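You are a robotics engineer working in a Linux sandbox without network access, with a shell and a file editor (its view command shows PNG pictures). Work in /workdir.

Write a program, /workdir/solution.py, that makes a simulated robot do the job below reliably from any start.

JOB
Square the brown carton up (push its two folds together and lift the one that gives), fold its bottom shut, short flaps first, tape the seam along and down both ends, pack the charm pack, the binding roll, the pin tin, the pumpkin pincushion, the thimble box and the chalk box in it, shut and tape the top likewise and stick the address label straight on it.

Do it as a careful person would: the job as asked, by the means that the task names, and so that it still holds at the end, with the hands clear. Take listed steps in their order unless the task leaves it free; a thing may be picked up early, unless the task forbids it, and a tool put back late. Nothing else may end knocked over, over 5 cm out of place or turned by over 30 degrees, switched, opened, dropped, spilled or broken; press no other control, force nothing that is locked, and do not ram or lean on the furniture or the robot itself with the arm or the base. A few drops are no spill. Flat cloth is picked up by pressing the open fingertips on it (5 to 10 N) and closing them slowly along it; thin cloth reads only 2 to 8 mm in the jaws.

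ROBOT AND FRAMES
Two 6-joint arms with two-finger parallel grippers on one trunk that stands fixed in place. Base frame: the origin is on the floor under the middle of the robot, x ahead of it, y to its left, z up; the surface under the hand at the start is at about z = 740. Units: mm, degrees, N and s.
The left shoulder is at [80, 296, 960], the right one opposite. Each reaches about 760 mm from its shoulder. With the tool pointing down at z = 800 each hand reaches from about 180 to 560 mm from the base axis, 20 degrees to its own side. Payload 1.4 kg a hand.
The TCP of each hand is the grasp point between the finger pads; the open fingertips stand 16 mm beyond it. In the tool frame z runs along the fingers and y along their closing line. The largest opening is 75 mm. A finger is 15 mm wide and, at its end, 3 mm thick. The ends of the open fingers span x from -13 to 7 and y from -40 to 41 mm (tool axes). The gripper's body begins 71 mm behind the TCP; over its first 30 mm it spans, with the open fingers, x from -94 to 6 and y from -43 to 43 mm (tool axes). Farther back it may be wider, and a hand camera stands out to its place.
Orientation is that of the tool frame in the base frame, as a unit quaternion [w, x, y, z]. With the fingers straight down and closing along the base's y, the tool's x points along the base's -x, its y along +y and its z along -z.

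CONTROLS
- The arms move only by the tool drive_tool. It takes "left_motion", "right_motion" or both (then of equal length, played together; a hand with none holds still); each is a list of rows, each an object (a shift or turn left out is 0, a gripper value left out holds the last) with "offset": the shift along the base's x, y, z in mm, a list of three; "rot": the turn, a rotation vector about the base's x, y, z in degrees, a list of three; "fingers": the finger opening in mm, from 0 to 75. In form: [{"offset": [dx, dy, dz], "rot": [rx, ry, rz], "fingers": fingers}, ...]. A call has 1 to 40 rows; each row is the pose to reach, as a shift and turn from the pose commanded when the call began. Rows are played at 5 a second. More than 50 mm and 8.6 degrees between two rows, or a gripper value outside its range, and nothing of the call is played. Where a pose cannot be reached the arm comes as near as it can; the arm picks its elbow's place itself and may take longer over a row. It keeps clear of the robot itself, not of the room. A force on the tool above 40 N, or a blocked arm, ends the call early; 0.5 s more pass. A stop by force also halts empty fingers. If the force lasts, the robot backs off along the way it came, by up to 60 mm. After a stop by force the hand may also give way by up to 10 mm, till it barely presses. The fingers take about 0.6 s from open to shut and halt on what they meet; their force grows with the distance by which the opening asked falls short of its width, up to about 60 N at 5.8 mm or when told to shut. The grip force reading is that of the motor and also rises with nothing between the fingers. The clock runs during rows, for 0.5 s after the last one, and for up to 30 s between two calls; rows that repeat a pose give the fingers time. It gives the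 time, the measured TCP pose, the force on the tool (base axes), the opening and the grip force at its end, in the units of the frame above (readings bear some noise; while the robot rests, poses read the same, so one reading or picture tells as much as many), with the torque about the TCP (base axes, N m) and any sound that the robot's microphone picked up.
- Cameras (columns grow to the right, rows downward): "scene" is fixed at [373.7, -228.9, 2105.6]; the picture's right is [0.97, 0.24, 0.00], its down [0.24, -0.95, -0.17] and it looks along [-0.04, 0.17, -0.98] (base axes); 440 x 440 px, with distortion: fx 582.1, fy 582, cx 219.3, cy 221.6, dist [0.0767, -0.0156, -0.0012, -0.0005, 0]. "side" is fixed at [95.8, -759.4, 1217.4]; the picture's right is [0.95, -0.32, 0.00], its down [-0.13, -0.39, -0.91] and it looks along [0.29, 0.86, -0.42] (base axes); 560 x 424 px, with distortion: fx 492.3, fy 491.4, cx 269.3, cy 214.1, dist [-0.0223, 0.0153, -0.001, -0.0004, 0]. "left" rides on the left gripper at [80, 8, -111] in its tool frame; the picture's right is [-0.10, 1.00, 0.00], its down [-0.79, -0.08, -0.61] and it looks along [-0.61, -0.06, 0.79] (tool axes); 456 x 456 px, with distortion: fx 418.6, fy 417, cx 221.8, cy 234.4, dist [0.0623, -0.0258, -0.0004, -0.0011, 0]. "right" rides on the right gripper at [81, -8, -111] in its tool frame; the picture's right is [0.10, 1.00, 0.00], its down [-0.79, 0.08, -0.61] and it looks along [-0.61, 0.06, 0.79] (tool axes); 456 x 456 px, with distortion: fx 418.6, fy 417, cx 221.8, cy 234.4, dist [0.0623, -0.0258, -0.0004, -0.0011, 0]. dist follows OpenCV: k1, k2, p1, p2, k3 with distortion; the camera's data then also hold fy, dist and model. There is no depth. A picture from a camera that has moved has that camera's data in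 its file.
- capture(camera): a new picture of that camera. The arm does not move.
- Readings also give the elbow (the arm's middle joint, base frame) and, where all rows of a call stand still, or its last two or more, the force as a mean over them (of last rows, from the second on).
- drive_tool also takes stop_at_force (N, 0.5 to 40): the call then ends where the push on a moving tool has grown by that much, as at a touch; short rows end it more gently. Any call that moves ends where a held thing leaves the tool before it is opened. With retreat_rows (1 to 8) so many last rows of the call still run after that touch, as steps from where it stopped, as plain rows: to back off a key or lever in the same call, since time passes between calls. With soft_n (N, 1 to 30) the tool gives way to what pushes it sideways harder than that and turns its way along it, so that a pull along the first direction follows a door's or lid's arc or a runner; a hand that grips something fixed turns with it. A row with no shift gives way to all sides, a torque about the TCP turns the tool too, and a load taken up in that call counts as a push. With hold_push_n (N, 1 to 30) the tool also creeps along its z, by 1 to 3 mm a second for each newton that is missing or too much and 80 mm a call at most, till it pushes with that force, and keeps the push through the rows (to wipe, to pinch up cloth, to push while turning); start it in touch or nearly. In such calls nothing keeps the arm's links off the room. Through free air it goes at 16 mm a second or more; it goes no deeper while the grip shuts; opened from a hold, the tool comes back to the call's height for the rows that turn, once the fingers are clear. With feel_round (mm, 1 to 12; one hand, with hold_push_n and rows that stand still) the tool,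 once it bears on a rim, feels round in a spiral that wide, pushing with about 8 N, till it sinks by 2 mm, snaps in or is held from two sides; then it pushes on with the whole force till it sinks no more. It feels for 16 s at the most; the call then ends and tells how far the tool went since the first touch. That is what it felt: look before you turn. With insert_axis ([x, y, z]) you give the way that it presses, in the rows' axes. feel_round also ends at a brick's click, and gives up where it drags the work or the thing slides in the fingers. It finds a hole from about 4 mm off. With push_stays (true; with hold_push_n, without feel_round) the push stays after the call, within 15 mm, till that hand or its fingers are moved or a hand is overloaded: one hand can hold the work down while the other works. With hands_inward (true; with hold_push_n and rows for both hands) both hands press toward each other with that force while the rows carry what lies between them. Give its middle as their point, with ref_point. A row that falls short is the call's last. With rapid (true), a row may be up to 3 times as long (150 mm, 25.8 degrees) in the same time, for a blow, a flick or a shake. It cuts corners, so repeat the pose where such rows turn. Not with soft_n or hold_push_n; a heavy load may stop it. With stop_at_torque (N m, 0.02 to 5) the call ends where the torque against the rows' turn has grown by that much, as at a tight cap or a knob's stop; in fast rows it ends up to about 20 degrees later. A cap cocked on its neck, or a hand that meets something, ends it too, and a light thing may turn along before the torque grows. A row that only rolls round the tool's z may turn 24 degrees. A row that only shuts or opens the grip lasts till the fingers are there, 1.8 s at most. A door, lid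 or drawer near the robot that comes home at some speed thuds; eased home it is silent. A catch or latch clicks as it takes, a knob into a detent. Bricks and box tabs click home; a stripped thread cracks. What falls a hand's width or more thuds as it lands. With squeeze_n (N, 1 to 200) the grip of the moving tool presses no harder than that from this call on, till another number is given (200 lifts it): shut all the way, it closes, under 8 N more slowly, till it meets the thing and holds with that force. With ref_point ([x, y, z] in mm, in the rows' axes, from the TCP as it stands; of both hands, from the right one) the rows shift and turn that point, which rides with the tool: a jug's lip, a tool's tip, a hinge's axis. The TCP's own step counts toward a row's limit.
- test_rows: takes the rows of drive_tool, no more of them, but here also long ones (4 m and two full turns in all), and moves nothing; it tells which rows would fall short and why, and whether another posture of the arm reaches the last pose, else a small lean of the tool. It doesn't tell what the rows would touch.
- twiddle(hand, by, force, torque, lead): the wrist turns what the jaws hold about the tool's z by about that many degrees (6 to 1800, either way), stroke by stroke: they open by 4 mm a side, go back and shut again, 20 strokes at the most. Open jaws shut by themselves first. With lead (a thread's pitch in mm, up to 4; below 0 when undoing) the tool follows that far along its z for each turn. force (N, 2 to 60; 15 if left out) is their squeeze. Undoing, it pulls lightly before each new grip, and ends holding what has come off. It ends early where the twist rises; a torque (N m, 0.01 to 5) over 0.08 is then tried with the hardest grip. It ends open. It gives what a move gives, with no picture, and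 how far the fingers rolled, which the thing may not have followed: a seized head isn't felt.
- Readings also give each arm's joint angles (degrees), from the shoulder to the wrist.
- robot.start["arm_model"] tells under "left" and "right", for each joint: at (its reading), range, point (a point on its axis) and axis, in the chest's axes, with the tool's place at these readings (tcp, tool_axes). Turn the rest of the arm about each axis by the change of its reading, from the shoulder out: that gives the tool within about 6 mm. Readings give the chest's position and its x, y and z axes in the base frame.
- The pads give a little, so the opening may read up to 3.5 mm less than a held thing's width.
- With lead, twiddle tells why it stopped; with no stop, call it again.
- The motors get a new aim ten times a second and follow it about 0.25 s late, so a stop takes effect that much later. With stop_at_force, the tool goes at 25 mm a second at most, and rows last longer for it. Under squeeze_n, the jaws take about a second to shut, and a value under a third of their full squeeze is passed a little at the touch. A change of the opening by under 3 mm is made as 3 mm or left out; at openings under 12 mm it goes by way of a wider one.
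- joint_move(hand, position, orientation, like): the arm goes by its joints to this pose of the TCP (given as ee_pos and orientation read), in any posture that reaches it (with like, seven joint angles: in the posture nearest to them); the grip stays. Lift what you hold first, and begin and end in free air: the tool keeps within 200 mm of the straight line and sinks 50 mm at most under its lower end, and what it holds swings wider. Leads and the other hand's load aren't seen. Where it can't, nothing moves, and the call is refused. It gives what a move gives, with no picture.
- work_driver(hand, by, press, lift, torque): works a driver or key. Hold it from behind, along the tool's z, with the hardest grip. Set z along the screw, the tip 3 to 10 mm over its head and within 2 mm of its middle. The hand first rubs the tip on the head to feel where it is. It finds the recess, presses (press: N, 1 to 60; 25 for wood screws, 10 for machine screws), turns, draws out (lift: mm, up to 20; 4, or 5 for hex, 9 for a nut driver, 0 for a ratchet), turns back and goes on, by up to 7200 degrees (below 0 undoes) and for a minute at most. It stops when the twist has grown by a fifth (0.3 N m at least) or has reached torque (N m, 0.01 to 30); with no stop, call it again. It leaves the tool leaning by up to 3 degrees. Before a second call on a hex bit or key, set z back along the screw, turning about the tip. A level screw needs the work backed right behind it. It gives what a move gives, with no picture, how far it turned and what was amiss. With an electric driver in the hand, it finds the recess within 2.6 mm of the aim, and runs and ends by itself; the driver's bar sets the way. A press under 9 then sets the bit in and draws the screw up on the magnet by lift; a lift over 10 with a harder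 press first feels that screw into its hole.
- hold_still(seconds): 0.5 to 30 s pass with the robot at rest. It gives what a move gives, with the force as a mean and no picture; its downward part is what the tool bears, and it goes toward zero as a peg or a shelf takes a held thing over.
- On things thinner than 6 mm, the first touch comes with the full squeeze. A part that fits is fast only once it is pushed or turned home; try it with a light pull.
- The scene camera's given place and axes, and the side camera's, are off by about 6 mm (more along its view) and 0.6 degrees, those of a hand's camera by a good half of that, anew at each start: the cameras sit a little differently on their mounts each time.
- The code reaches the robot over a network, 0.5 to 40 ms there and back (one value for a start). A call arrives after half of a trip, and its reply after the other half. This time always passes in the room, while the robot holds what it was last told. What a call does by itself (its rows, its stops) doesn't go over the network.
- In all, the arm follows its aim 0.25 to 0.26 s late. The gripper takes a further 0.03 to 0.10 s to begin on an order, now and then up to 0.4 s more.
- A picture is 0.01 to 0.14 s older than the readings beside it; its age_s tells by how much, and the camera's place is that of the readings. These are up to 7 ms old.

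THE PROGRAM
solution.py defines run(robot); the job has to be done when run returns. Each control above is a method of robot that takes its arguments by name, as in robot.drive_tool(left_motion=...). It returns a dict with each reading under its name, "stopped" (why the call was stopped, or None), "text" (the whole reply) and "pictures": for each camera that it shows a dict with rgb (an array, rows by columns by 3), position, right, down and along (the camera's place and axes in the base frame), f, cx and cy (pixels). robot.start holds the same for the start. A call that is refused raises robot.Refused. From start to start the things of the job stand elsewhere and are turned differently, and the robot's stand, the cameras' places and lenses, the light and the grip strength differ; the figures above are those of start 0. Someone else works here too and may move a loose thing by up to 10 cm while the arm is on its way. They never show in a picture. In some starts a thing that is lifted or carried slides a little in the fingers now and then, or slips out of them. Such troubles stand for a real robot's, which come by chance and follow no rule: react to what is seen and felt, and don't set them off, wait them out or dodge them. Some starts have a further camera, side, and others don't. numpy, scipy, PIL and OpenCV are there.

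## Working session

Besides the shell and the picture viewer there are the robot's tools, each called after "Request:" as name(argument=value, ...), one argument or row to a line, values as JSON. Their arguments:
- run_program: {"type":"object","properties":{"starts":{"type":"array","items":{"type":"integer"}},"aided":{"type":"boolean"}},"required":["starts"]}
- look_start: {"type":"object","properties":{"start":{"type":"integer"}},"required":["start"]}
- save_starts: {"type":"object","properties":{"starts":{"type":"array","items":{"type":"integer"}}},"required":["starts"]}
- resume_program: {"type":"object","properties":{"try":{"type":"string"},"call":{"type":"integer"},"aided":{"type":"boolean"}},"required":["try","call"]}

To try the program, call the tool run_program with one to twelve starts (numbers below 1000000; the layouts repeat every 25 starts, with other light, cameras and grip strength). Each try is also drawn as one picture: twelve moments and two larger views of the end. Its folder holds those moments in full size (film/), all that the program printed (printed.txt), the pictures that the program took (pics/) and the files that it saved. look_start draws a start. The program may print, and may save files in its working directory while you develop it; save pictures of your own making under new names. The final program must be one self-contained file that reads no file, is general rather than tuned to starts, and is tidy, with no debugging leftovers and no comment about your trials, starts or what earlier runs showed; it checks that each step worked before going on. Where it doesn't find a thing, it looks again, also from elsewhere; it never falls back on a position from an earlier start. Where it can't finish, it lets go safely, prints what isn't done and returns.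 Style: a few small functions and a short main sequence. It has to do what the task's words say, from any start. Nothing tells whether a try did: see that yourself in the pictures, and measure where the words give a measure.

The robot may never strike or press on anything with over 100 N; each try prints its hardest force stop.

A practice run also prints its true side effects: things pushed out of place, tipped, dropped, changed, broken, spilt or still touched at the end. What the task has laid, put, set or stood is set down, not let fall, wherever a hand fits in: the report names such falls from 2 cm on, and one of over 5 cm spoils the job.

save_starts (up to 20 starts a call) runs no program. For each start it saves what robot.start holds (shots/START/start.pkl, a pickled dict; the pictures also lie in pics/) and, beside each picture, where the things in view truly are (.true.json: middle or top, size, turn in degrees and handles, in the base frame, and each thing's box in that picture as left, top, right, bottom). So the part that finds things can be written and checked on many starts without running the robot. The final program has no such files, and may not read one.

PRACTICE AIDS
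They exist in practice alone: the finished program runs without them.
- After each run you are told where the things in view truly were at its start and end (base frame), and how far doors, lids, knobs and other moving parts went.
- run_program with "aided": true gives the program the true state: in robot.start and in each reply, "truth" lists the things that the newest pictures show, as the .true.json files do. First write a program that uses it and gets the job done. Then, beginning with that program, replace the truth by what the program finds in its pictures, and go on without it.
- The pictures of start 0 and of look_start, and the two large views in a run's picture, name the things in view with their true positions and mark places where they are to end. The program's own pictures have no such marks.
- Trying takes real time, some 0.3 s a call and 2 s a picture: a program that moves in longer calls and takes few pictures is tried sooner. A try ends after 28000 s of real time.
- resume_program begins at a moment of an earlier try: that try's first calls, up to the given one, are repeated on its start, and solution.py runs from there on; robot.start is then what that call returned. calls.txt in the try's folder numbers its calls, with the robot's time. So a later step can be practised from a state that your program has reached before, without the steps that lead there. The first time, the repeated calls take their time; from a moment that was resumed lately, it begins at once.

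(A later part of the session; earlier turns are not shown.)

```bash
cd /workdir && grep -B8 -m1 "not to be seen" runs/097_start161/log.txt | cut -c1-170; grep -B8 -m1 "not to be seen" runs/099_start168/log.txt | cut -c1-170; echo; for f in runs/09[5-9]_*/log.txt runs/10*_*/log.txt; do awk -v f=${f:5:12} '/^STEP/{s=$3" "$4} /took /{t=$3} /held thing left/{print f, s, t, $1}' $f; done; ./mk
```

```text
charm pack [218.5 36.4 49.6] 0.60 0.28
shift charm l [340. 156.] 11.4
#81 took charm pack carton[317 -151 742] y-82 t0 BW=178 LW=2
charm pack [223.9 55.9 20.6] 0.56 0.14
charm pack [225.1 48.2 44.9] 0.45 0.10
charm pack [219.4 63.7 23.9] 0.46 0.09
charm pack [219.9 59.1 27.1] 0.50 0.07
charm pack [220.6 58.6 25.8] 0.55 0.07
TROUBLE the charm pack is not to be seen
charm pack [736.4 -799. 83.9] 0.04 0.14
carton [317.5 -264.6 3.6] 0.65 0.48
squaring [67. -5.] 3.6 -30 9.8
charm pack [100.1 -900.1 -0.1] -1.00 0.00
charm pack [100.1 -900.1 -0.1] -1.00 0.00
charm pack [100.1 -900.1 -0.1] -1.00 0.00
charm pack [100.1 -900.1 -0.1] -1.00 0.00
charm pack [100.1 -900.1 -0.1] -1.00 0.00
TROUBLE the charm pack is not to be seen 

095_start126 turn_gun  gun #166
095_start127 turn_gun  gun #164
095_start127 tidy_up  gun #927
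095_start128 tape  gun #814
095_start128 tape  gun #815
095_start130 pack pin pin #491
096_start137 tape  gun #297
096_start143 tape  gun #745
096_start146 open_flat  chalk #122
098_start149 pack pumpkin pumpkin #522
098_start159 pack binding binding #450
098_start163 pack charm charm #440
099_start170 pack charm charm #386
099_start175 pack pin pin #468
099_start176 pack pin pin #535
099_start176 pack chalk chalk #659
099_start176 tidy_up  gun #995
099_start178 pack pin pin #480
103_start168 tape  gun #331
103_start181 pack charm charm #468
103_start181 pack chalk chalk #686
103_start185 tape  gun #401
103_start188 tape  gun #316
103_start188 pack chalk chalk #676
103_start190 pack chalk chalk #660
103_start190 tape  gun #841
```

Request:
run_program(
  starts=[182,189,190,191,192,193,194,195,196,197,198,199],
  aided=true,
)

```text
start 182: the program ran to its end; ended at 2080 s after 981 calls; force stops 0; side effects: none; picture: runs/104_start182/film.png
truly, at the start (base frame, mm): brown carton middle [327.0, -8.0, 742.0], turned -81.0 degrees; charm pack middle [208.0, 138.0, 752.0], turned 78.0 degrees; brown carton inside top [283.0, -15.0, 813.0], turned -81.0 degrees; binding roll middle [206.0, 237.0, 759.0], turned -145.0 degrees; pin tin middle [335.0, 238.0, 750.0], turned -161.0 degrees; pumpkin pincushion middle [417.0, 162.0, 756.0], turned 161.0 degrees; thimble box middle [280.0, 159.0, 756.0], turned 103.0 degrees; chalk box middle [426.0, 305.0, 750.0], turned -17.0 degrees; address label middle [564.0, 233.0, 815.0], turned -117.0 degrees; brown carton left bottom flap middle [240.0, 9.0, 748.0], turned to 0.0 degrees (shut 90.0, open 0.0); brown carton left wall middle [322.0, 22.0, 748.0], turned to 2.0 degrees (shut 90.0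, open 0.0); brown carton front bottom flap middle [241.0, -22.0, 742.0], turned to 0.0 degrees (shut 90.0, open 0.0); brown carton left top flap middle [403.0, 35.0, 748.0], turned to 0.0 degrees (shut 90.0, open 0.0); brown carton back bottom flap middle [264.0, -160.0, 751.0], turned to 0.0 degrees (shut 90.0, open 0.0); brown carton front top flap middle [412.0, 6.0, 742.0], turned to 0.0 degrees (shut 90.0, open 0.0); brown carton back wall middle [349.0, -146.0, 751.0], turned to 178.0 degrees (shut 90.0, open 0.0)
truly, at the end (base frame, mm): brown carton middle [496.0, -95.0, 792.0], turned -49.0 degrees; address label middle [392.0, -137.0, 845.0], turned -138.0 degrees; swift arm middle [368.0, -543.0, 748.0], turned 0.0 degrees; swift arm middle [368.0, -605.0, 748.0], turned 0.0 degrees; red tape gun middle [374.0, -364.0, 769.0], turned 15.0 degrees; upper swift foot middle [368.0, -670.0, 750.0], turned 0.0 degrees; brown carton back wall middle [388.0, -191.0, 792.0], turned to 90.7 degrees (shut 90.0, open 0.0); brown carton back top flap middle [415.0, -167.0, 843.0], turned to 90.2 degrees (shut 90.0, open 0.0); brown carton right top flap middle [485.0, -193.0, 839.0], turned to 89.9 degrees (shut 90.0, open 0.0); brown carton left top flap middle [399.0, -93.0, 839.0], turned to 89.9 degrees (shut 90.0, open 0.0)
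truly, parts that move: brown carton left bottom flap turns from 90 (shut) to 0 (open) degrees: 0 at the start, -0.1 to 128.5 on the way, 89.7 at the end; brown carton left wall turns from 90 (shut) to 0 (open) degrees: 2 at the start, 2 to 102.8 on the way, 89.3 at the end; brown carton front bottom flap turns from 90 (shut) to 0 (open) degrees: 0 at the start, -1.4 to 90.4 on the way, 90 at the end; brown carton left top flap turns from 90 (shut) to 0 (open) degrees: 0 at the start, 0 to 124.7 on the way, 89.9 at the end; brown carton back bottom flap turns from 90 (shut) to 0 (open) degrees: 0 at the start, -4.6 to 90.3 on the way, 90 at the end; brown carton front top flap turns from 90 (shut) to 0 (open) degrees: 0 at the start, -0.8 to 90.3 on the way, 90.2 at the end; brown carton back wall turns from 90 (shut) to 0 (open) degrees: 178 at the start, 45 to 178 on the way, 90.7 at the end; brown carton back top flap turns from 90 (shut) to 0 (open) degrees: 0 at the start, -0.6 to 90.4 on the way, 90.2 at the end
The job is done.

start 189: the program ran to its end; ended at 1094 s after 502 calls; force stops 0; side effects: none; picture: runs/104_start189/film.png
truly, at the start (base frame, mm): brown carton middle [330.0, -141.0, 742.0], turned -72.0 degrees; charm pack middle [303.0, 19.0, 752.0], turned -86.0 degrees; brown carton inside top [288.0, -154.0, 813.0], turned -72.0 degrees; binding roll middle [305.0, 120.0, 759.0], turned 17.0 degrees; pin tin middle [422.0, 15.0, 750.0], turned 6.0 degrees; pumpkin pincushion middle [430.0, 195.0, 756.0], turned 174.0 degrees; thimble box middle [551.0, 173.0, 756.0], turned -132.0 degrees; chalk box middle [397.0, 101.0, 750.0], turned -145.0 degrees; address label middle [502.0, 63.0, 815.0], turned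 -84.0 degrees; brown carton left wall middle [321.0, -112.0, 748.0], turned to 2.0 degrees (shut 90.0, open 0.0); brown carton left bottom flap middle [242.0, -137.0, 748.0], turned to 0.0 degrees (shut 90.0, open 0.0); brown carton front bottom flap middle [248.0, -167.0, 742.0], turned to 0.0 degrees (shut 90.0, open 0.0); brown carton left top flap middle [399.0, -87.0, 748.0], turned to 0.0 degrees (shut 90.0, open 0.0); brown carton front top flap middle [412.0, -114.0, 742.0], turned to 0.0 degrees (shut 90.0, open 0.0); brown carton back wall middle [372.0, -274.0, 751.0], turned to 178.0 degrees (shut 90.0, open 0.0); brown carton back bottom flap middle [290.0, -300.0, 751.0], turned to 0.0 degrees (shut 90.0, open 0.0)
truly, at the end (base frame, mm): brown carton middle [379.0, -243.0, 861.0], turned -66.0 degrees; charm pack middle [508.0, 212.0, 752.0], turned -61.0 degrees; brown carton inside top [445.0, -214.0, 906.0], turned -66.0 degrees; binding roll middle [625.0, 190.0, 759.0], turned 47.0 degrees; pin tin middle [604.0, -297.0, 750.0], turned 6.0 degrees; pumpkin pincushion middle [249.0, -440.0, 756.0], turned -5.0 degrees; thimble box middle [551.0, 173.0, 756.0], turned -132.0 degrees; chalk box middle [605.0, -105.0, 750.0], turned -150.0 degrees; address label middle [502.0, 63.0, 815.0], turned -84.0 degrees; brown carton front bottom flap middle [378.0, -243.0, 948.0], turned to -1.4 degrees (shut 90.0, open 0.0); red tape gun middle [433.0, -471.0, 769.0], turned 12.0 degrees; brown carton right bottom flap middle [474.0, -278.0, 915.0], turned to 79.0 degrees (shut 90.0, open 0.0); brown carton right wall middle [487.0, -310.0, 861.0], turned to 87.4 degrees (shut 90.0, open 0.0); swift arm middle [418.0, -643.0, 748.0], turned 0.0 degrees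; brown carton front top flap middle [383.0, -241.0, 775.0], turned to 6.7 degrees (shut 90.0, open 0.0); brown carton right top flap middle [487.0, -310.0, 779.0], turned to 0.7 degrees (shut 90.0, open 0.0)
truly, parts that move: brown carton left wall turns from 90 (shut) to 0 (open) degrees: 2 at the start, 2 to 104.3 on the way, 87.4 at the end; brown carton left bottom flap turns from 90 (shut) to 0 (open) degrees: 0 at the start, -0.1 to 50.3 on the way, 23.7 at the end; brown carton front bottom flap turns from 90 (shut) to 0 (open) degrees: 0 at the start, -9.2 to 0.2 on the way, -1.4 at the end; brown carton left top flap turns from 90 (shut) to 0 (open) degrees: 0 at the start, -3.2 to 1.8 on the way, -1.3 at the end; brown carton front top flap turns from 90 (shut) to 0 (open) degrees: 0 at the start, -0.2 to 6.8 on the way, 6.7 at the end; brown carton back wall turns from 90 (shut) to 0 (open) degrees: 178 at the start, 45 to 178 on the way, 92.6 at the end; brown carton back bottom flap turns from 90 (shut) to 0 (open) degrees: 0 at the start, -5.4 to 4.2 on the way, 1.5 at the end; brown carton right bottom flap turns from 90 (shut) to 0 (open) degrees: -0 at the start, -0.1 to 131.5 on the way, 79 at the end
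Trouble: an arm was stopped
Trouble: the long flap jams on the short ones
Trouble: the flap is not in the fingers
Trouble: the flap is not in the fingers
Not done: fold the bottom shut; tape the bottom; turn the carton over; pack the charm pack; pack the binding roll; pack the pin tin; pack the pumpkin pincushion; pack the thimble box; pack the chalk box; fold the top shut; tape the top; stick the label on

start 190: the program ran to its end; ended at 2075 s after 994 calls; force stops 0; side effects: none; picture: runs/104_start190/film.png
truly, at the start (base frame, mm): brown carton middle [438.0, -274.0, 742.0], turned -90.0 degrees; charm pack middle [508.0, 63.0, 752.0], turned -141.0 degrees; brown carton inside top [394.0, -274.0, 813.0], turned -90.0 degrees; binding roll middle [283.0, 97.0, 759.0], turned 121.0 degrees; pin tin middle [386.0, 101.0, 750.0], turned 156.0 degrees; pumpkin pincushion middle [488.0, -57.0, 756.0], turned 151.0 degrees; thimble box middle [653.0, 87.0, 756.0], turned -171.0 degrees; chalk box middle [599.0, -201.0, 750.0], turned 46.0 degrees; address label middle [623.0, -19.0, 815.0], turned -87.0 degrees; brown carton left bottom flap middle [356.0, -243.0, 748.0], turned to 0.0 degrees (shut 90.0, open 0.0); brown carton front bottom flap middle [352.0, -273.0, 742.0], turned to 0.0 degrees (shut 90.0, open 0.0); brown carton left wall middle [439.0, -244.0, 748.0], turned to 2.0 degrees (shut 90.0, open 0.0); brown carton back bottom flap middle [351.0, -413.0, 751.0], turned to 0.0 degrees (shut 90.0, open 0.0); brown carton back wall middle [437.0, -414.0, 751.0], turned to 178.0 degrees (shut 90.0, open 0.0); brown carton right bottom flap middle [355.0, -444.0, 744.0], turned to -0.0 degrees (shut 90.0, open 0.0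); brown carton left top flap middle [521.0, -245.0, 748.0], turned to 0.0 degrees (shut 90.0, open 0.0)
truly, at the end (base frame, mm): brown carton middle [506.0, -137.0, 792.0], turned -52.0 degrees; address label middle [396.0, -173.0, 845.0], turned -145.0 degrees; red tape gun middle [465.0, -589.0, 769.0], turned 14.0 degrees; brown carton back wall middle [393.0, -225.0, 792.0], turned to 90.2 degrees (shut 90.0, open 0.0); brown carton back top flap middle [421.0, -203.0, 843.0], turned to 90.3 degrees (shut 90.0, open 0.0); brown carton right top flap middle [490.0, -233.0, 839.0], turned to 89.9 degrees (shut 90.0, open 0.0); brown carton right wall middle [512.0, -261.0, 792.0], turned to 89.8 degrees (shut 90.0, open 0.0); brown carton back bottom flap middle [421.0, -203.0, 742.0], turned to 90.0 degrees (shut 90.0, open 0.0); brown carton left top flap middle [409.0, -128.0, 839.0], turned to 89.9 degrees (shut 90.0, open 0.0); swift arm middle [468.0, -743.0, 748.0], turned 0.0 degrees; brown carton front top flap middle [478.0, -159.0, 843.0], turned to 90.2 degrees (shut 90.0, open 0.0)
truly, parts that move: brown carton left bottom flap turns from 90 (shut) to 0 (open) degrees: 0 at the start, -0.5 to 137.4 on the way, 89.8 at the end; brown carton front bottom flap turns from 90 (shut) to 0 (open) degrees: 0 at the start, -0.6 to 90.4 on the way, 90 at the end; brown carton left wall turns from 90 (shut) to 0 (open) degrees: 2 at the start, 2 to 101.4 on the way, 89.8 at the end; brown carton back bottom flap turns from 90 (shut) to 0 (open) degrees: 0 at the start, -4.5 to 90.3 on the way, 90 at the end; brown carton back wall turns from 90 (shut) to 0 (open) degrees: 178 at the start, 45 to 178 on the way, 90.2 at the end; brown carton right bottom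 flap turns from 90 (shut) to 0 (open) degrees: -0 at the start, -0 to 129.1 on the way, 89.7 at the end; brown carton left top flap turns from 90 (shut) to 0 (open) degrees: 0 at the start, -1.3 to 124.8 on the way, 89.9 at the end; brown carton right wall turns from 90 (shut) to 0 (open) degrees: 2 at the start, 2 to 135 on the way, 89.8 at the end
Trouble: an arm was stopped
Trouble: an arm was stopped
The job is done.

start 191: the program ran to its end; ended at 1910 s after 899 calls; force stops 0; side effects: none; picture: runs/104_start191/film.png
truly, at the start (base frame, mm): brown carton middle [459.0, -154.0, 742.0], turned -90.0 degrees; charm pack middle [385.0, 7.0, 752.0], turned 138.0 degrees; brown carton inside top [414.0, -154.0, 813.0], turned -90.0 degrees; binding roll middle [390.0, 116.0, 759.0], turned 2.0 degrees; pin tin middle [573.0, 122.0, 750.0], turned -143.0 degrees; pumpkin pincushion middle [492.0, 37.0, 756.0], turned -163.0 degrees; thimble box middle [660.0, -177.0, 756.0], turned 9.0 degrees; chalk box middle [614.0, -9.0, 750.0], turned 38.0 degrees; address label middle [736.0, -13.0, 815.0], turned -92.0 degrees; brown carton back bottom flap middle [372.0, -294.0, 751.0], turned to 0.0 degrees (shut 90.0, open 0.0); brown carton right bottom flap middle [376.0, -324.0, 744.0], turned to -0.0 degrees (shut 90.0, open 0.0); brown carton back wall middle [459.0, -294.0, 751.0], turned to 178.0 degrees (shut 90.0, open 0.0); brown carton front bottom flap middle [373.0, -154.0, 742.0], turned to 0.0 degrees (shut 90.0, open 0.0); brown carton right wall middle [459.0, -324.0, 744.0], turned to 2.0 degrees (shut 90.0, open 0.0); brown carton left bottom flap middle [377.0, -124.0, 748.0], turned to 0.0 degrees (shut 90.0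, open 0.0); brown carton left wall middle [459.0, -124.0, 748.0], turned to 2.0 degrees (shut 90.0, open 0.0)
truly, at the end (base frame, mm): brown carton middle [497.0, -164.0, 792.0], turned -62.0 degrees; address label middle [387.0, -181.0, 845.0], turned -151.0 degrees; brown carton back wall middle [370.0, -231.0, 792.0], turned to 90.4 degrees (shut 90.0, open 0.0); brown carton back top flap middle [401.0, -215.0, 843.0], turned to 90.3 degrees (shut 90.0, open 0.0); brown carton right top flap middle [464.0, -256.0, 839.0], turned to 89.9 degrees (shut 90.0, open 0.0); brown carton right wall middle [480.0, -288.0, 792.0], turned to 89.6 degrees (shut 90.0, open 0.0); red tape gun middle [515.0, -599.0, 769.0], turned 9.0 degrees; brown carton back bottom flap middle [401.0, -215.0, 742.0], turned to 90.0 degrees (shut 90.0, open 0.0); brown carton front top flap middle [465.0, -180.0, 843.0], turned to 90.2 degrees (shut 90.0, open 0.0); brown carton left top flap middle [403.0, -139.0, 839.0], turned to 89.9 degrees (shut 90.0, open 0.0)
truly, parts that move: brown carton back bottom flap turns from 90 (shut) to 0 (open) degrees: 0 at the start, -0.7 to 90.3 on the way, 90 at the end; brown carton right bottom flap turns from 90 (shut) to 0 (open) degrees: -0 at the start, -0 to 137.6 on the way, 89.7 at the end; brown carton back wall turns from 90 (shut) to 0 (open) degrees: 178 at the start, 45 to 178 on the way, 90.4 at the end; brown carton front bottom flap turns from 90 (shut) to 0 (open) degrees: 0 at the start, -1.6 to 90.4 on the way, 90 at the end; brown carton right wall turns from 90 (shut) to 0 (open) degrees: 2 at the start, 2 to 135 on the way, 89.6 at the end; brown carton left bottom flap turns from 90 (shut) to 0 (open) degrees: 0 at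 the start, -0.6 to 137.1 on the way, 89.7 at the end; brown carton left wall turns from 90 (shut) to 0 (open) degrees: 2 at the start, 2 to 104.1 on the way, 89.6 at the end; brown carton right top flap turns from 90 (shut) to 0 (open) degrees: -0 at the start, -0 to 125 on the way, 89.9 at the end
The job is done.

start 192: the program ran to its end; ended at 1892 s after 892 calls; force stops 0; side effects: none; picture: runs/104_start192/film.png
truly, at the start (base frame, mm): brown carton middle [386.0, -224.0, 742.0], turned -63.0 degrees; charm pack middle [282.0, 85.0, 752.0], turned 153.0 degrees; brown carton inside top [346.0, -244.0, 813.0], turned -63.0 degrees; binding roll middle [403.0, 28.0, 759.0], turned -127.0 degrees; pin tin middle [341.0, -64.0, 750.0], turned 173.0 degrees; pumpkin pincushion middle [585.0, -154.0, 756.0], turned 53.0 degrees; thimble box middle [479.0, 102.0, 756.0], turned 88.0 degrees; chalk box middle [486.0, 4.0, 750.0], turned -109.0 degrees; address label middle [583.0, 55.0, 815.0], turned -97.0 degrees; brown carton left bottom flap middle [299.0, -235.0, 748.0], turned to 0.0 degrees (shut 90.0, open 0.0); brown carton front bottom flap middle [309.0, -263.0, 742.0], turned to 0.0 degrees (shut 90.0, open 0.0); brown carton left wall middle [373.0, -198.0, 748.0], turned to 2.0 degrees (shut 90.0, open 0.0); brown carton back bottom flap middle [372.0, -388.0, 751.0], turned to 0.0 degrees (shut 90.0, open 0.0); brown carton left top flap middle [446.0, -161.0, 748.0], turned to 0.0 degrees (shut 90.0, open 0.0); brown carton back wall middle [449.0, -349.0, 751.0], turned to 178.0 degrees (shut 90.0, open 0.0); brown carton front top flap middle [463.0, -186.0, 742.0], turned to 0.0 degrees (shut 90.0, open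 0.0)
truly, at the end (base frame, mm): brown carton middle [502.0, -157.0, 792.0], turned -52.0 degrees; address label middle [401.0, -200.0, 845.0], turned -141.0 degrees; red tape gun middle [428.0, -598.0, 769.0], turned 2.0 degrees; brown carton back wall middle [389.0, -246.0, 792.0], turned to 90.3 degrees (shut 90.0, open 0.0); brown carton back top flap middle [417.0, -224.0, 843.0], turned to 90.2 degrees (shut 90.0, open 0.0); brown carton right top flap middle [487.0, -254.0, 839.0], turned to 89.9 degrees (shut 90.0, open 0.0); brown carton right wall middle [509.0, -282.0, 792.0], turned to 89.7 degrees (shut 90.0, open 0.0); swift arm middle [418.0, -743.0, 748.0], turned 0.0 degrees; brown carton back bottom flap middle [417.0, -224.0, 742.0], turned to 90.0 degrees (shut 90.0, open 0.0); brown carton left top flap middle [405.0, -150.0, 839.0], turned to 89.9 degrees (shut 90.0, open 0.0); brown carton front top flap middle [474.0, -179.0, 843.0], turned to 90.2 degrees (shut 90.0, open 0.0); brown carton left wall middle [383.0, -122.0, 792.0], turned to 89.7 degrees (shut 90.0, open 0.0); swift arm middle [418.0, -805.0, 748.0], turned 0.0 degrees
truly, parts that move: brown carton left bottom flap turns from 90 (shut) to 0 (open) degrees: 0 at the start, -0.2 to 134 on the way, 89.9 at the end; brown carton front bottom flap turns from 90 (shut) to 0 (open) degrees: 0 at the start, -1.5 to 90.4 on the way, 90 at the end; brown carton left wall turns from 90 (shut) to 0 (open) degrees: 2 at the start, 2 to 102.7 on the way, 89.7 at the end; brown carton back bottom flap turns from 90 (shut) to 0 (open) degrees: 0 at the start, -0.6 to 90.3 on the way, 90 at the end; brown carton left top flap turns from 90 (shut) to 0 (open) degrees: 0 at the start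, -0.8 to 123.8 on the way, 89.9 at the end; brown carton back wall turns from 90 (shut) to 0 (open) degrees: 178 at the start, 45 to 178 on the way, 90.3 at the end; brown carton front top flap turns from 90 (shut) to 0 (open) degrees: 0 at the start, -0.5 to 90.3 on the way, 90.2 at the end; brown carton right bottom flap turns from 90 (shut) to 0 (open) degrees: -0 at the start, -0 to 130.4 on the way, 89.7 at the end
The job is done.

start 193: the program ran to its end; ended at 1750 s after 836 calls; force stops 0; side effects: none; picture: runs/104_start193/film.png
truly, at the start (base frame, mm): brown carton middle [317.0, -196.0, 742.0], turned -86.0 degrees; charm pack middle [260.0, -40.0, 752.0], turned -27.0 degrees; brown carton inside top [272.0, -199.0, 813.0], turned -86.0 degrees; binding roll middle [306.0, 85.0, 759.0], turned 108.0 degrees; pin tin middle [343.0, -21.0, 750.0], turned -87.0 degrees; pumpkin pincushion middle [374.0, 173.0, 756.0], turned 48.0 degrees; thimble box middle [416.0, -17.0, 756.0], turned -31.0 degrees; chalk box middle [537.0, -34.0, 750.0], turned 61.0 degrees; address label middle [592.0, 107.0, 815.0], turned -105.0 degrees; brown carton left wall middle [315.0, -166.0, 748.0], turned to 2.0 degrees (shut 90.0, open 0.0); brown carton back wall middle [326.0, -336.0, 751.0], turned to 178.0 degrees (shut 90.0, open 0.0); brown carton front bottom flap middle [231.0, -202.0, 742.0], turned to 0.0 degrees (shut 90.0, open 0.0); brown carton left bottom flap middle [233.0, -172.0, 748.0], turned to 0.0 degrees (shut 90.0, open 0.0); brown carton front top flap middle [403.0, -191.0, 742.0], turned to 0.0 degrees (shut 90.0, open 0.0); brown carton left top flap middle [397.0, -161.0, 748.0], turned to 0.0 degrees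 (shut 90.0, open 0.0); brown carton back bottom flap middle [240.0, -342.0, 751.0], turned to 0.0 degrees (shut 90.0, open 0.0)
truly, at the end (base frame, mm): brown carton middle [499.0, -145.0, 792.0], turned -53.0 degrees; address label middle [388.0, -180.0, 845.0], turned -144.0 degrees; red tape gun middle [442.0, -541.0, 769.0], turned 16.0 degrees; brown carton back wall middle [384.0, -231.0, 792.0], turned to 90.1 degrees (shut 90.0, open 0.0); brown carton back top flap middle [413.0, -210.0, 843.0], turned to 90.2 degrees (shut 90.0, open 0.0); brown carton right top flap middle [481.0, -241.0, 839.0], turned to 89.9 degrees (shut 90.0, open 0.0); swift arm middle [418.0, -693.0, 748.0], turned 0.0 degrees; brown carton left top flap middle [402.0, -135.0, 839.0], turned to 89.9 degrees (shut 90.0, open 0.0); swift arm middle [418.0, -755.0, 748.0], turned 0.0 degrees; brown carton front top flap middle [470.0, -166.0, 843.0], turned to 90.2 degrees (shut 90.0, open 0.0); brown carton left wall middle [380.0, -107.0, 792.0], turned to 89.9 degrees (shut 90.0, open 0.0)
truly, parts that move: brown carton left wall turns from 90 (shut) to 0 (open) degrees: 2 at the start, 2 to 103.7 on the way, 89.9 at the end; brown carton back wall turns from 90 (shut) to 0 (open) degrees: 178 at the start, 45 to 178 on the way, 90.1 at the end; brown carton front bottom flap turns from 90 (shut) to 0 (open) degrees: 0 at the start, -0.5 to 90.4 on the way, 90 at the end; brown carton left bottom flap turns from 90 (shut) to 0 (open) degrees: 0 at the start, -0.1 to 132.8 on the way, 89.7 at the end; brown carton front top flap turns from 90 (shut) to 0 (open) degrees: 0 at the start, -0.7 to 90.3 on the way, 90.2 at the end; brown carton left top flap turns from 90 (shut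) to 0 (open) degrees: 0 at the start, 0 to 125.1 on the way, 89.9 at the end; brown carton back bottom flap turns from 90 (shut) to 0 (open) degrees: 0 at the start, -6.3 to 90.3 on the way, 90 at the end; brown carton back top flap turns from 90 (shut) to 0 (open) degrees: 0 at the start, -0.6 to 90.4 on the way, 90.2 at the end
The job is done.

start 194: the program ran to its end; ended at 2070 s after 954 calls; force stops 0; side effects: none; picture: runs/104_start194/film.png
truly, at the start (base frame, mm): brown carton middle [357.0, -50.0, 742.0], turned -94.0 degrees; charm pack middle [248.0, 114.0, 752.0], turned 161.0 degrees; brown carton inside top [312.0, -47.0, 813.0], turned -94.0 degrees; binding roll middle [259.0, 202.0, 759.0], turned 93.0 degrees; pin tin middle [339.0, 117.0, 750.0], turned -2.0 degrees; pumpkin pincushion middle [305.0, 291.0, 756.0], turned 30.0 degrees; thimble box middle [420.0, 145.0, 756.0], turned -44.0 degrees; chalk box middle [404.0, 274.0, 750.0], turned -149.0 degrees; address label middle [560.0, 246.0, 815.0], turned -97.0 degrees; brown carton left bottom flap middle [276.0, -15.0, 748.0], turned to 0.0 degrees (shut 90.0, open 0.0); brown carton front bottom flap middle [271.0, -45.0, 742.0], turned to 0.0 degrees (shut 90.0, open 0.0); brown carton left wall middle [359.0, -20.0, 748.0], turned to 2.0 degrees (shut 90.0, open 0.0); brown carton back bottom flap middle [262.0, -184.0, 751.0], turned to 0.0 degrees (shut 90.0, open 0.0); brown carton back wall middle [348.0, -190.0, 751.0], turned to 178.0 degrees (shut 90.0, open 0.0); brown carton left top flap middle [441.0, -25.0, 748.0], turned to 0.0 degrees (shut 90.0, open 0.0); brown carton front top flap middle [443.0, -55.0, 742.0], turned to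 0.0 degrees (shut 90.0, open 0.0)
truly, at the end (base frame, mm): brown carton middle [493.0, -111.0, 792.0], turned -55.0 degrees; address label middle [389.0, -148.0, 845.0], turned -143.0 degrees; swift arm middle [368.0, -543.0, 748.0], turned 0.0 degrees; swift arm middle [368.0, -605.0, 748.0], turned 0.0 degrees; red tape gun middle [386.0, -360.0, 769.0], turned 6.0 degrees; upper swift foot middle [368.0, -670.0, 750.0], turned 0.0 degrees; brown carton back wall middle [376.0, -194.0, 792.0], turned to 90.3 degrees (shut 90.0, open 0.0); brown carton back top flap middle [405.0, -173.0, 843.0], turned to 90.2 degrees (shut 90.0, open 0.0); brown carton right top flap middle [472.0, -207.0, 839.0], turned to 89.9 degrees (shut 90.0, open 0.0); brown carton right wall middle [493.0, -236.0, 792.0], turned to 89.7 degrees (shut 90.0, open 0.0); brown carton back bottom flap middle [405.0, -173.0, 742.0], turned to 90.0 degrees (shut 90.0, open 0.0); brown carton left top flap middle [396.0, -98.0, 839.0], turned to 89.9 degrees (shut 90.0, open 0.0); brown carton front top flap middle [464.0, -131.0, 843.0], turned to 90.1 degrees (shut 90.0, open 0.0)
truly, parts that move: brown carton left bottom flap turns from 90 (shut) to 0 (open) degrees: 0 at the start, -0.4 to 135.4 on the way, 89.7 at the end; brown carton front bottom flap turns from 90 (shut) to 0 (open) degrees: 0 at the start, -1.1 to 90.4 on the way, 90 at the end; brown carton left wall turns from 90 (shut) to 0 (open) degrees: 2 at the start, 2 to 102.4 on the way, 89.7 at the end; brown carton back bottom flap turns from 90 (shut) to 0 (open) degrees: 0 at the start, -3.8 to 90.2 on the way, 90 at the end; brown carton back wall turns from 90 (shut) to 0 (open) degrees: 178 at the start, 45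 to 178 on the way, 90.3 at the end; brown carton left top flap turns from 90 (shut) to 0 (open) degrees: 0 at the start, -0.5 to 122.2 on the way, 89.9 at the end; brown carton front top flap turns from 90 (shut) to 0 (open) degrees: 0 at the start, -0.8 to 90.3 on the way, 90.1 at the end; brown carton back top flap turns from 90 (shut) to 0 (open) degrees: 0 at the start, -1 to 90.4 on the way, 90.2 at the end
Trouble: an arm was stopped
The job is done.

start 195: the program ran to its end; ended at 1557 s after 829 calls; force stops 0; side effects: none; picture: runs/104_start195/film.png
truly, at the start (base frame, mm): brown carton middle [398.0, -75.0, 742.0], turned -90.0 degrees; charm pack middle [275.0, 146.0, 752.0], turned 34.0 degrees; brown carton inside top [353.0, -75.0, 813.0], turned -90.0 degrees; binding roll middle [262.0, 243.0, 759.0], turned 66.0 degrees; pin tin middle [462.0, 104.0, 750.0], turned -123.0 degrees; pumpkin pincushion middle [428.0, 255.0, 756.0], turned 57.0 degrees; thimble box middle [598.0, 255.0, 756.0], turned -144.0 degrees; chalk box middle [512.0, 217.0, 750.0], turned 5.0 degrees; address label middle [581.0, 155.0, 815.0], turned -90.0 degrees; brown carton left bottom flap middle [316.0, -45.0, 748.0], turned to 0.0 degrees (shut 90.0, open 0.0); brown carton front bottom flap middle [312.0, -75.0, 742.0], turned to 0.0 degrees (shut 90.0, open 0.0); brown carton left wall middle [398.0, -45.0, 748.0], turned to 2.0 degrees (shut 90.0, open 0.0); brown carton back bottom flap middle [312.0, -215.0, 751.0], turned to 0.0 degrees (shut 90.0, open 0.0); brown carton back wall middle [398.0, -215.0, 751.0], turned to 178.0 degrees (shut 90.0, open 0.0); brown carton left top flap middle [480.0, -45.0, 748.0], turned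 to 0.0 degrees (shut 90.0, open 0.0); brown carton front top flap middle [484.0, -75.0, 742.0], turned to 0.0 degrees (shut 90.0, open 0.0)
truly, at the end (base frame, mm): brown carton middle [507.0, -170.0, 792.0], turned -58.0 degrees; charm pack middle [414.0, -147.0, 760.0], turned -57.0 degrees; brown carton inside top [447.0, -208.0, 748.0], turned -58.0 degrees; binding roll middle [411.0, -223.0, 774.0], turned 136.0 degrees; pin tin middle [472.0, 89.0, 750.0], turned -123.0 degrees; pumpkin pincushion middle [428.0, 255.0, 756.0], turned 57.0 degrees; thimble box middle [598.0, 255.0, 756.0], turned -144.0 degrees; chalk box middle [512.0, 217.0, 750.0], turned 5.0 degrees; address label middle [581.0, 155.0, 815.0], turned -90.0 degrees; brown carton back top flap middle [387.0, -247.0, 879.0], turned to 1.2 degrees (shut 90.0, open 0.0); red tape gun middle [430.0, -415.0, 769.0], turned 9.0 degrees; swift arm middle [418.0, -593.0, 748.0], turned 0.0 degrees; brown carton back wall middle [386.0, -247.0, 792.0], turned to 90.5 degrees (shut 90.0, open 0.0); brown carton right top flap middle [501.0, -295.0, 875.0], turned to 0.0 degrees (shut 90.0, open 0.0); swift arm middle [418.0, -655.0, 748.0], turned 0.0 degrees; brown carton right wall middle [501.0, -295.0, 792.0], turned to 89.5 degrees (shut 90.0, open 0.0)
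truly, parts that move: brown carton left bottom flap turns from 90 (shut) to 0 (open) degrees: 0 at the start, -1.1 to 135.3 on the way, 89.9 at the end; brown carton front bottom flap turns from 90 (shut) to 0 (open) degrees: 0 at the start, -2.2 to 90.4 on the way, 90.2 at the end; brown carton left wall turns from 90 (shut) to 0 (open) degrees: 2 at the start, 2 to 102.6 on the way, 89.5 at the end; brown carton back bottom flap turns from 90 (shut) to 0 (open) degrees: 0 at the start, -0.1 to 90.2 on the way, 90.1 at the end; brown carton back wall turns from 90 (shut) to 0 (open) degrees: 178 at the start, 45 to 178 on the way, 90.5 at the end; brown carton left top flap turns from 90 (shut) to 0 (open) degrees: 0 at the start, 0 to 0.8 on the way, 0.7 at the end; brown carton front top flap turns from 90 (shut) to 0 (open) degrees: 0 at the start, -1.5 to 2.9 on the way, -1.5 at the end; brown carton back top flap turns from 90 (shut) to 0 (open) degrees: 0 at the start, 0 to 1.3 on the way, 1.2 at the end
Trouble: an arm was stopped
Trouble: the pin tin cannot be picked up
Trouble: the pin tin cannot be picked up
Trouble: the pin tin cannot be picked up
Not done: pack the pin tin; pack the pumpkin pincushion; pack the thimble box; pack the chalk box; fold the top shut; tape the top; stick the label on

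start 196: the program ran to its end; ended at 1005 s after 497 calls; force stops 0; side effects: none; picture: runs/104_start196/film.png
truly, at the start (base frame, mm): brown carton middle [451.0, -205.0, 742.0], turned -107.0 degrees; charm pack middle [295.0, -52.0, 752.0], turned 54.0 degrees; brown carton inside top [409.0, -192.0, 813.0], turned -107.0 degrees; binding roll middle [289.0, 79.0, 759.0], turned 39.0 degrees; pin tin middle [317.0, 171.0, 750.0], turned 160.0 degrees; pumpkin pincushion middle [405.0, 79.0, 756.0], turned -69.0 degrees; thimble box middle [513.0, 86.0, 756.0], turned -19.0 degrees; chalk box middle [588.0, -73.0, 750.0], turned -34.0 degrees; address label middle [624.0, 86.0, 815.0], turned -115.0 degrees; brown carton left bottom flap middle [381.0, -152.0, 748.0], turned to 0.0 degrees (shut 90.0, open 0.0); brown carton front bottom flap middle [369.0, -180.0, 742.0], turned to 0.0 degrees (shut 90.0, open 0.0); brown carton back bottom flap middle [328.0, -313.0, 751.0], turned to 0.0 degrees (shut 90.0, open 0.0); brown carton left wall middle [460.0, -176.0, 748.0], turned to 2.0 degrees (shut 90.0, open 0.0); brown carton right bottom flap middle [323.0, -343.0, 744.0], turned to -0.0 degrees (shut 90.0, open 0.0); brown carton back wall middle [410.0, -339.0, 751.0], turned to 178.0 degrees (shut 90.0, open 0.0); brown carton right wall middle [401.0, -368.0, 744.0], turned to 2.0 degrees (shut 90.0, open 0.0)
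truly, at the end (base frame, mm): brown carton middle [452.0, -247.0, 861.0], turned -39.0 degrees; charm pack middle [463.0, 138.0, 752.0], turned 0.0 degrees; brown carton inside top [497.0, -191.0, 906.0], turned -39.0 degrees; binding roll middle [289.0, 79.0, 759.0], turned 39.0 degrees; pin tin middle [317.0, 171.0, 750.0], turned 160.0 degrees; pumpkin pincushion middle [405.0, 79.0, 756.0], turned -69.0 degrees; thimble box middle [513.0, 86.0, 756.0], turned -19.0 degrees; chalk box middle [588.0, -73.0, 750.0], turned -34.0 degrees; address label middle [624.0, 86.0, 815.0], turned -115.0 degrees; red tape gun middle [457.0, -537.0, 769.0], turned -3.0 degrees; brown carton front bottom flap middle [474.0, -219.0, 912.0], turned to 90.3 degrees (shut 90.0, open 0.0); swift arm middle [418.0, -693.0, 748.0], turned 0.0 degrees; brown carton front top flap middle [452.0, -247.0, 775.0], turned to 1.2 degrees (shut 90.0, open 0.0); brown carton left bottom flap middle [445.0, -150.0, 908.0], turned to 90.0 degrees (shut 90.0, open 0.0); brown carton right bottom flap middle [549.0, -232.0, 908.0], turned to 90.0 degrees (shut 90.0, open 0.0); swift arm middle [418.0, -755.0, 748.0], turned 0.0 degrees
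truly, parts that move: brown carton left bottom flap turns from 90 (shut) to 0 (open) degrees: 0 at the start, 0 to 134.7 on the way, 90 at the end; brown carton front bottom flap turns from 90 (shut) to 0 (open) degrees: 0 at the start, -2.3 to 90.4 on the way, 90.3 at the end; brown carton back bottom flap turns from 90 (shut) to 0 (open) degrees: 0 at the start, -0.3 to 90.3 on the way, 90.3 at the end; brown carton left wall turns from 90 (shut) to 0 (open) degrees: 2 at the start, 2 to 104.1 on the way, 89.8 at the end; brown carton right bottom flap turns from 90 (shut) to 0 (open) degrees: -0 at the start, -0 to 134.8 on the way, 90 at the end; brown carton back wall turns from 90 (shut) to 0 (open) degrees: 178 at the start, 45 to 178 on the way, 90.2 at the end; brown carton right wall turns from 90 (shut) to 0 (open) degrees: 2 at the start, 2 to 135 on the way, 89.8 at the end; brown carton right top flap turns from 90 (shut) to 0 (open) degrees: -0 at the start, -0 to -0 on the way, 0 at the end
Trouble: the roller has left its way
Trouble: the right hand cannot get to [ 711. -392. 1013.]
Trouble: the right hand cannot get to [ 710. -394. 1013.]
Not done: tape the bottom; turn the carton over; pack the charm pack; pack the binding roll; pack the pin tin; pack the pumpkin pincushion; pack the thimble box; pack the chalk box; fold the top shut; tape the top; stick the label on

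start 197: the program ran to its end; ended at 1454 s after 694 calls; force stops 0; side effects: none; picture: runs/104_start197/film.png
truly, at the start (base frame, mm): brown carton middle [488.0, -194.0, 742.0], turned -89.0 degrees; charm pack middle [462.0, 22.0, 752.0], turned 50.0 degrees; brown carton inside top [444.0, -195.0, 813.0], turned -89.0 degrees; binding roll middle [443.0, 138.0, 759.0], turned -135.0 degrees; pin tin middle [714.0, 164.0, 750.0], turned -120.0 degrees; pumpkin pincushion middle [543.0, 193.0, 756.0], turned 29.0 degrees; thimble box middle [670.0, -79.0, 756.0], turned 127.0 degrees; chalk box middle [591.0, 14.0, 750.0], turned 86.0 degrees; address label middle [655.0, 51.0, 815.0], turned -91.0 degrees; brown carton left bottom flap middle [405.0, -165.0, 748.0], turned to 0.0 degrees (shut 90.0, open 0.0); brown carton front bottom flap middle [402.0, -196.0, 742.0], turned to 0.0 degrees (shut 90.0, open 0.0); brown carton left wall middle [487.0, -164.0, 748.0], turned to 2.0 degrees (shut 90.0, open 0.0); brown carton back bottom flap middle [405.0, -335.0, 751.0], turned to 0.0 degrees (shut 90.0, open 0.0); brown carton right bottom flap middle [409.0, -365.0, 744.0], turned to -0.0 degrees (shut 90.0, open 0.0); brown carton back wall middle [491.0, -334.0, 751.0], turned to 178.0 degrees (shut 90.0, open 0.0); brown carton left top flap middle [570.0, -162.0, 748.0], turned to 0.0 degrees (shut 90.0, open 0.0)
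truly, at the end (base frame, mm): brown carton middle [507.0, -147.0, 792.0], turned -58.0 degrees; charm pack middle [409.0, -128.0, 760.0], turned -149.0 degrees; brown carton inside top [447.0, -186.0, 748.0], turned -58.0 degrees; binding roll middle [414.0, -205.0, 763.0], turned 118.0 degrees; pin tin middle [413.0, -205.0, 792.0], turned 135.0 degrees; pumpkin pincushion middle [414.0, -127.0, 788.0], turned -169.0 degrees; thimble box middle [491.0, -238.0, 763.0], turned 121.0 degrees; chalk box middle [600.0, 14.0, 750.0], turned 79.0 degrees; address label middle [655.0, 51.0, 815.0], turned -91.0 degrees; brown carton back top flap middle [386.0, -224.0, 879.0], turned to -0.1 degrees (shut 90.0, open 0.0); brown carton back wall middle [386.0, -224.0, 792.0], turned to 90.3 degrees (shut 90.0, open 0.0); brown carton right top flap middle [501.0, -272.0, 875.0], turned to 0.0 degrees (shut 90.0, open 0.0); brown carton right wall middle [501.0, -272.0, 792.0], turned to 89.7 degrees (shut 90.0, open 0.0); brown carton back bottom flap middle [416.0, -205.0, 742.0], turned to 90.0 degrees (shut 90.0, open 0.0); brown carton right bottom flap middle [482.0, -242.0, 746.0], turned to 89.9 degrees (shut 90.0, open 0.0); brown carton left top flap middle [393.0, -100.0, 875.0], turned to 1.2 degrees (shut 90.0, open 0.0)
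truly, parts that move: brown carton left bottom flap turns from 90 (shut) to 0 (open) degrees: 0 at the start, -0.3 to 129.3 on the way, 89.9 at the end; brown carton front bottom flap turns from 90 (shut) to 0 (open) degrees: 0 at the start, -1.7 to 90.4 on the way, 90.2 at the end; brown carton left wall turns from 90 (shut) to 0 (open) degrees: 2 at the start, 2 to 103.2 on the way, 89.7 at the end; brown carton back bottom flap turns from 90 (shut) to 0 (open) degrees: 0 at the start, -1.2 to 90.1 on the way, 90 at the end; brown carton right bottom flap turns from 90 (shut) to 0 (open) degrees: -0 at the start, -0.1 to 128.9 on the way, 89.9 at the end; brown carton back wall turns from 90 (shut) to 0 (open) degrees: 178 at the start, 45 to 178 on the way, 90.3 at the end; brown carton left top flap turns from 90 (shut) to 0 (open) degrees: 0 at the start, 0 to 2.7 on the way, 1.2 at the end; brown carton right wall turns from 90 (shut) to 0 (open) degrees: 2 at the start, 2 to 135 on the way, 89.7 at the end
Trouble: there is no room to move the chalk box
Trouble: there is no room to move the chalk box
Trouble: there is no room to move the chalk box
Not done: pack the chalk box; fold the top shut; tape the top; stick the label on

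start 198: the program ran to its end; ended at 2003 s after 941 calls; force stops 0; side effects: none; picture: runs/104_start198/film.png
truly, at the start (base frame, mm): brown carton middle [427.0, -111.0, 742.0], turned -86.0 degrees; charm pack middle [390.0, 44.0, 752.0], turned 77.0 degrees; brown carton inside top [383.0, -115.0, 813.0], turned -86.0 degrees; binding roll middle [288.0, 202.0, 759.0], turned 51.0 degrees; pin tin middle [397.0, 134.0, 750.0], turned 104.0 degrees; pumpkin pincushion middle [510.0, 176.0, 756.0], turned -98.0 degrees; thimble box middle [507.0, 258.0, 756.0], turned 38.0 degrees; chalk box middle [244.0, -28.0, 750.0], turned -90.0 degrees; address label middle [586.0, 188.0, 815.0], turned -89.0 degrees; brown carton left bottom flap middle [343.0, -87.0, 748.0], turned to 0.0 degrees (shut 90.0, open 0.0); brown carton front bottom flap middle [341.0, -118.0, 742.0], turned to 0.0 degrees (shut 90.0, open 0.0); brown carton left wall middle [425.0, -81.0, 748.0], turned to 2.0 degrees (shut 90.0, open 0.0); brown carton back bottom flap middle [352.0, -257.0, 751.0], turned to 0.0 degrees (shut 90.0, open 0.0); brown carton back wall middle [438.0, -251.0, 751.0], turned to 178.0 degrees (shut 90.0, open 0.0); brown carton left top flap middle [507.0, -75.0, 748.0], turned to 0.0 degrees (shut 90.0, open 0.0); brown carton right bottom flap middle [358.0, -287.0, 744.0], turned to -0.0 degrees (shut 90.0, open 0.0)
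truly, at the end (base frame, mm): brown carton middle [498.0, -160.0, 792.0], turned -54.0 degrees; address label middle [391.0, -194.0, 845.0], turned -143.0 degrees; red tape gun middle [411.0, -434.0, 769.0], turned 10.0 degrees; swift arm middle [418.0, -593.0, 748.0], turned 0.0 degrees; brown carton back wall middle [382.0, -245.0, 792.0], turned to 90.1 degrees (shut 90.0, open 0.0); brown carton back top flap middle [411.0, -224.0, 843.0], turned to 90.2 degrees (shut 90.0, open 0.0); swift arm middle [418.0, -655.0, 748.0], turned 0.0 degrees; brown carton right top flap middle [479.0, -256.0, 839.0], turned to 89.9 degrees (shut 90.0, open 0.0); upper swift foot middle [418.0, -720.0, 750.0], turned 0.0 degrees; brown carton right wall middle [500.0, -285.0, 792.0], turned to 89.9 degrees (shut 90.0, open 0.0); brown carton back bottom flap middle [411.0, -224.0, 742.0], turned to 90.0 degrees (shut 90.0, open 0.0); brown carton left top flap middle [401.0, -149.0, 839.0], turned to 89.9 degrees (shut 90.0, open 0.0); brown carton front top flap middle [469.0, -181.0, 843.0], turned to 90.2 degrees (shut 90.0, open 0.0); brown carton left wall middle [380.0, -120.0, 792.0], turned to 89.9 degrees (shut 90.0, open 0.0)
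truly, parts that move: brown carton left bottom flap turns from 90 (shut) to 0 (open) degrees: 0 at the start, -0.8 to 133 on the way, 89.7 at the end; brown carton front bottom flap turns from 90 (shut) to 0 (open) degrees: 0 at the start, -2.2 to 90.4 on the way, 90 at the end; brown carton left wall turns from 90 (shut) to 0 (open) degrees: 2 at the start, 2 to 102 on the way, 89.9 at the end; brown carton back bottom flap turns from 90 (shut) to 0 (open) degrees: 0 at the start, -0.5 to 90.3 on the way, 90 at the end; brown carton back wall turns from 90 (shut) to 0 (open) degrees: 178 at the start, 45 to 178 on the way, 90.1 at the end; brown carton left top flap turns from 90 (shut) to 0 (open) degrees: 0 at the start, -0.7 to 123.2 on the way, 89.9 at the end; brown carton right bottom flap turns from 90 (shut) to 0 (open) degrees: -0 at the start, -0 to 130.7 on the way, 89.7 at the end; brown carton right wall turns from 90 (shut) to 0 (open) degrees: 2 at the start, 2 to 135 on the way, 89.9 at the end
Trouble: an arm was stopped
The job is done.

start 199: the program ran to its end; ended at 1869 s after 899 calls; force stops 0; side effects: none; picture: runs/104_start199/film.png
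truly, at the start (base frame, mm): brown carton middle [375.0, -35.0, 742.0], turned -70.0 degrees; charm pack middle [530.0, 193.0, 752.0], turned 83.0 degrees; brown carton inside top [333.0, -50.0, 813.0], turned -70.0 degrees; binding roll middle [445.0, 200.0, 759.0], turned 106.0 degrees; pin tin middle [361.0, 306.0, 750.0], turned 142.0 degrees; pumpkin pincushion middle [363.0, 141.0, 756.0], turned -92.0 degrees; thimble box middle [610.0, 60.0, 756.0], turned -49.0 degrees; chalk box middle [599.0, 281.0, 750.0], turned -105.0 degrees; address label middle [681.0, 193.0, 815.0], turned -86.0 degrees; brown carton left bottom flap middle [287.0, -35.0, 748.0], turned to 0.0 degrees (shut 90.0, open 0.0); brown carton front bottom flap middle [294.0, -64.0, 742.0], turned to 0.0 degrees (shut 90.0, open 0.0); brown carton left wall middle [365.0, -6.0, 748.0], turned to 2.0 degrees (shut 90.0, open 0.0); brown carton left top flap middle [442.0, 22.0, 748.0], turned to 0.0 degrees (shut 90.0, open 0.0); brown carton back bottom flap middle [342.0, -196.0, 751.0], turned to 0.0 degrees (shut 90.0, open 0.0); brown carton back wall middle [423.0, -166.0, 751.0], turned to 178.0 degrees (shut 90.0, open 0.0); brown carton right bottom flap middle [356.0, -223.0, 744.0], turned to -0.0 degrees (shut 90.0, open 0.0)
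truly, at the end (base frame, mm): brown carton middle [496.0, -157.0, 792.0], turned -52.0 degrees; address label middle [389.0, -194.0, 845.0], turned -142.0 degrees; brown carton back wall middle [383.0, -247.0, 792.0], turned to 90.1 degrees (shut 90.0, open 0.0); swift arm middle [468.0, -543.0, 748.0], turned 0.0 degrees; brown carton back top flap middle [411.0, -224.0, 843.0], turned to 90.2 degrees (shut 90.0, open 0.0); red tape gun middle [470.0, -392.0, 769.0], turned 16.0 degrees; swift arm middle [468.0, -605.0, 748.0], turned 0.0 degrees; brown carton right top flap middle [481.0, -254.0, 839.0], turned to 89.9 degrees (shut 90.0, open 0.0); upper swift foot middle [468.0, -670.0, 750.0], turned 0.0 degrees; brown carton right wall middle [503.0, -282.0, 792.0], turned to 89.9 degrees (shut 90.0, open 0.0); brown carton left top flap middle [398.0, -150.0, 839.0], turned to 89.9 degrees (shut 90.0, open 0.0); brown carton front top flap middle [468.0, -179.0, 843.0], turned to 90.2 degrees (shut 90.0, open 0.0); brown carton left wall middle [376.0, -122.0, 792.0], turned to 89.9 degrees (shut 90.0, open 0.0)
truly, parts that move: brown carton left bottom flap turns from 90 (shut) to 0 (open) degrees: 0 at the start, -0.3 to 126.6 on the way, 89.9 at the end; brown carton front bottom flap turns from 90 (shut) to 0 (open) degrees: 0 at the start, -1.4 to 90.4 on the way, 90 at the end; brown carton left wall turns from 90 (shut) to 0 (open) degrees: 2 at the start, 2 to 104 on the way, 89.9 at the end; brown carton left top flap turns from 90 (shut) to 0 (open) degrees: 0 at the start, 0 to 123.4 on the way, 89.9 at the end; brown carton back bottom flap turns from 90 (shut) to 0 (open) degrees: 0 at the start, -4.3 to 90.3 on the way, 90 at the end; brown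 carton back wall turns from 90 (shut) to 0 (open) degrees: 178 at the start, 45 to 178 on the way, 90.1 at the end; brown carton right bottom flap turns from 90 (shut) to 0 (open) degrees: -0 at the start, -0 to 126.8 on the way, 89.7 at the end; brown carton right wall turns from 90 (shut) to 0 (open) degrees: 2 at the start, 2 to 135 on the way, 89.9 at the end
The job is done.
```

```bash
cd /workdir && ./sm
```

```text
== 104_start182/ 00:00 981 2079.6 s The job is done.
== 104_start189/ 00:00 502 1093.8 s Not done: fold the bottom shut; tape the
  72 open_flat  #133: an arm was stopped
  386 fold_long_flap 0 #399: the long flap jams on the short ones
  416 fold_long_flap 0 #422: the flap is not in the fingers
  451 fold_long_flap 0 #457: the flap is not in the fingers
== 104_start190/ 00:00 994 2074.9 s The job is done.
  74 open_flat  #106: an arm was stopped
  335 tape  #408: an arm was stopped
== 104_start191/ 00:00 899 1910.1 s The job is done.
== 104_start192/ 00:00 892 1891.9 s The job is done.
== 104_start193/ 00:00 836 1750.0 s The job is done.
== 104_start194/ 00:00 954 2070.3 s The job is done.
  602 pack chalk #613: an arm was stopped
== 104_start195/ 00:00 829 1557.2 s Not done: pack the pin tin; pack the pum
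  432 pack charm #458: an arm was stopped
  552 pack pin #619: the pin tin cannot be picked up
  634 pack pin #704: the pin tin cannot be picked up
  719 pack pin #789: the pin tin cannot be picked up
== 104_start196/ 00:00 497 1004.8 s Not done: tape the bottom; turn the cart
  299 tape  #359: the roller has left its way
  380 tape  #408: the right hand cannot get to [711. -392. 1013.]
  426 tape  #454: the right hand cannot get to [710. -394. 1013.]
== 104_start197/ 00:00 694 1453.8 s Not done: pack the chalk box; fold the t
  625 pack chalk #622: there is no room to move the chalk box
  637 pack chalk #637: there is no room to move the chalk box
  653 pack chalk #653: there is no room to move the chalk box
== 104_start198/ 00:00 941 2003.0 s The job is done.
  476 pack binding #486: an arm was stopped
== 104_start199/ 00:00 899 1869.0 s The job is done.
```

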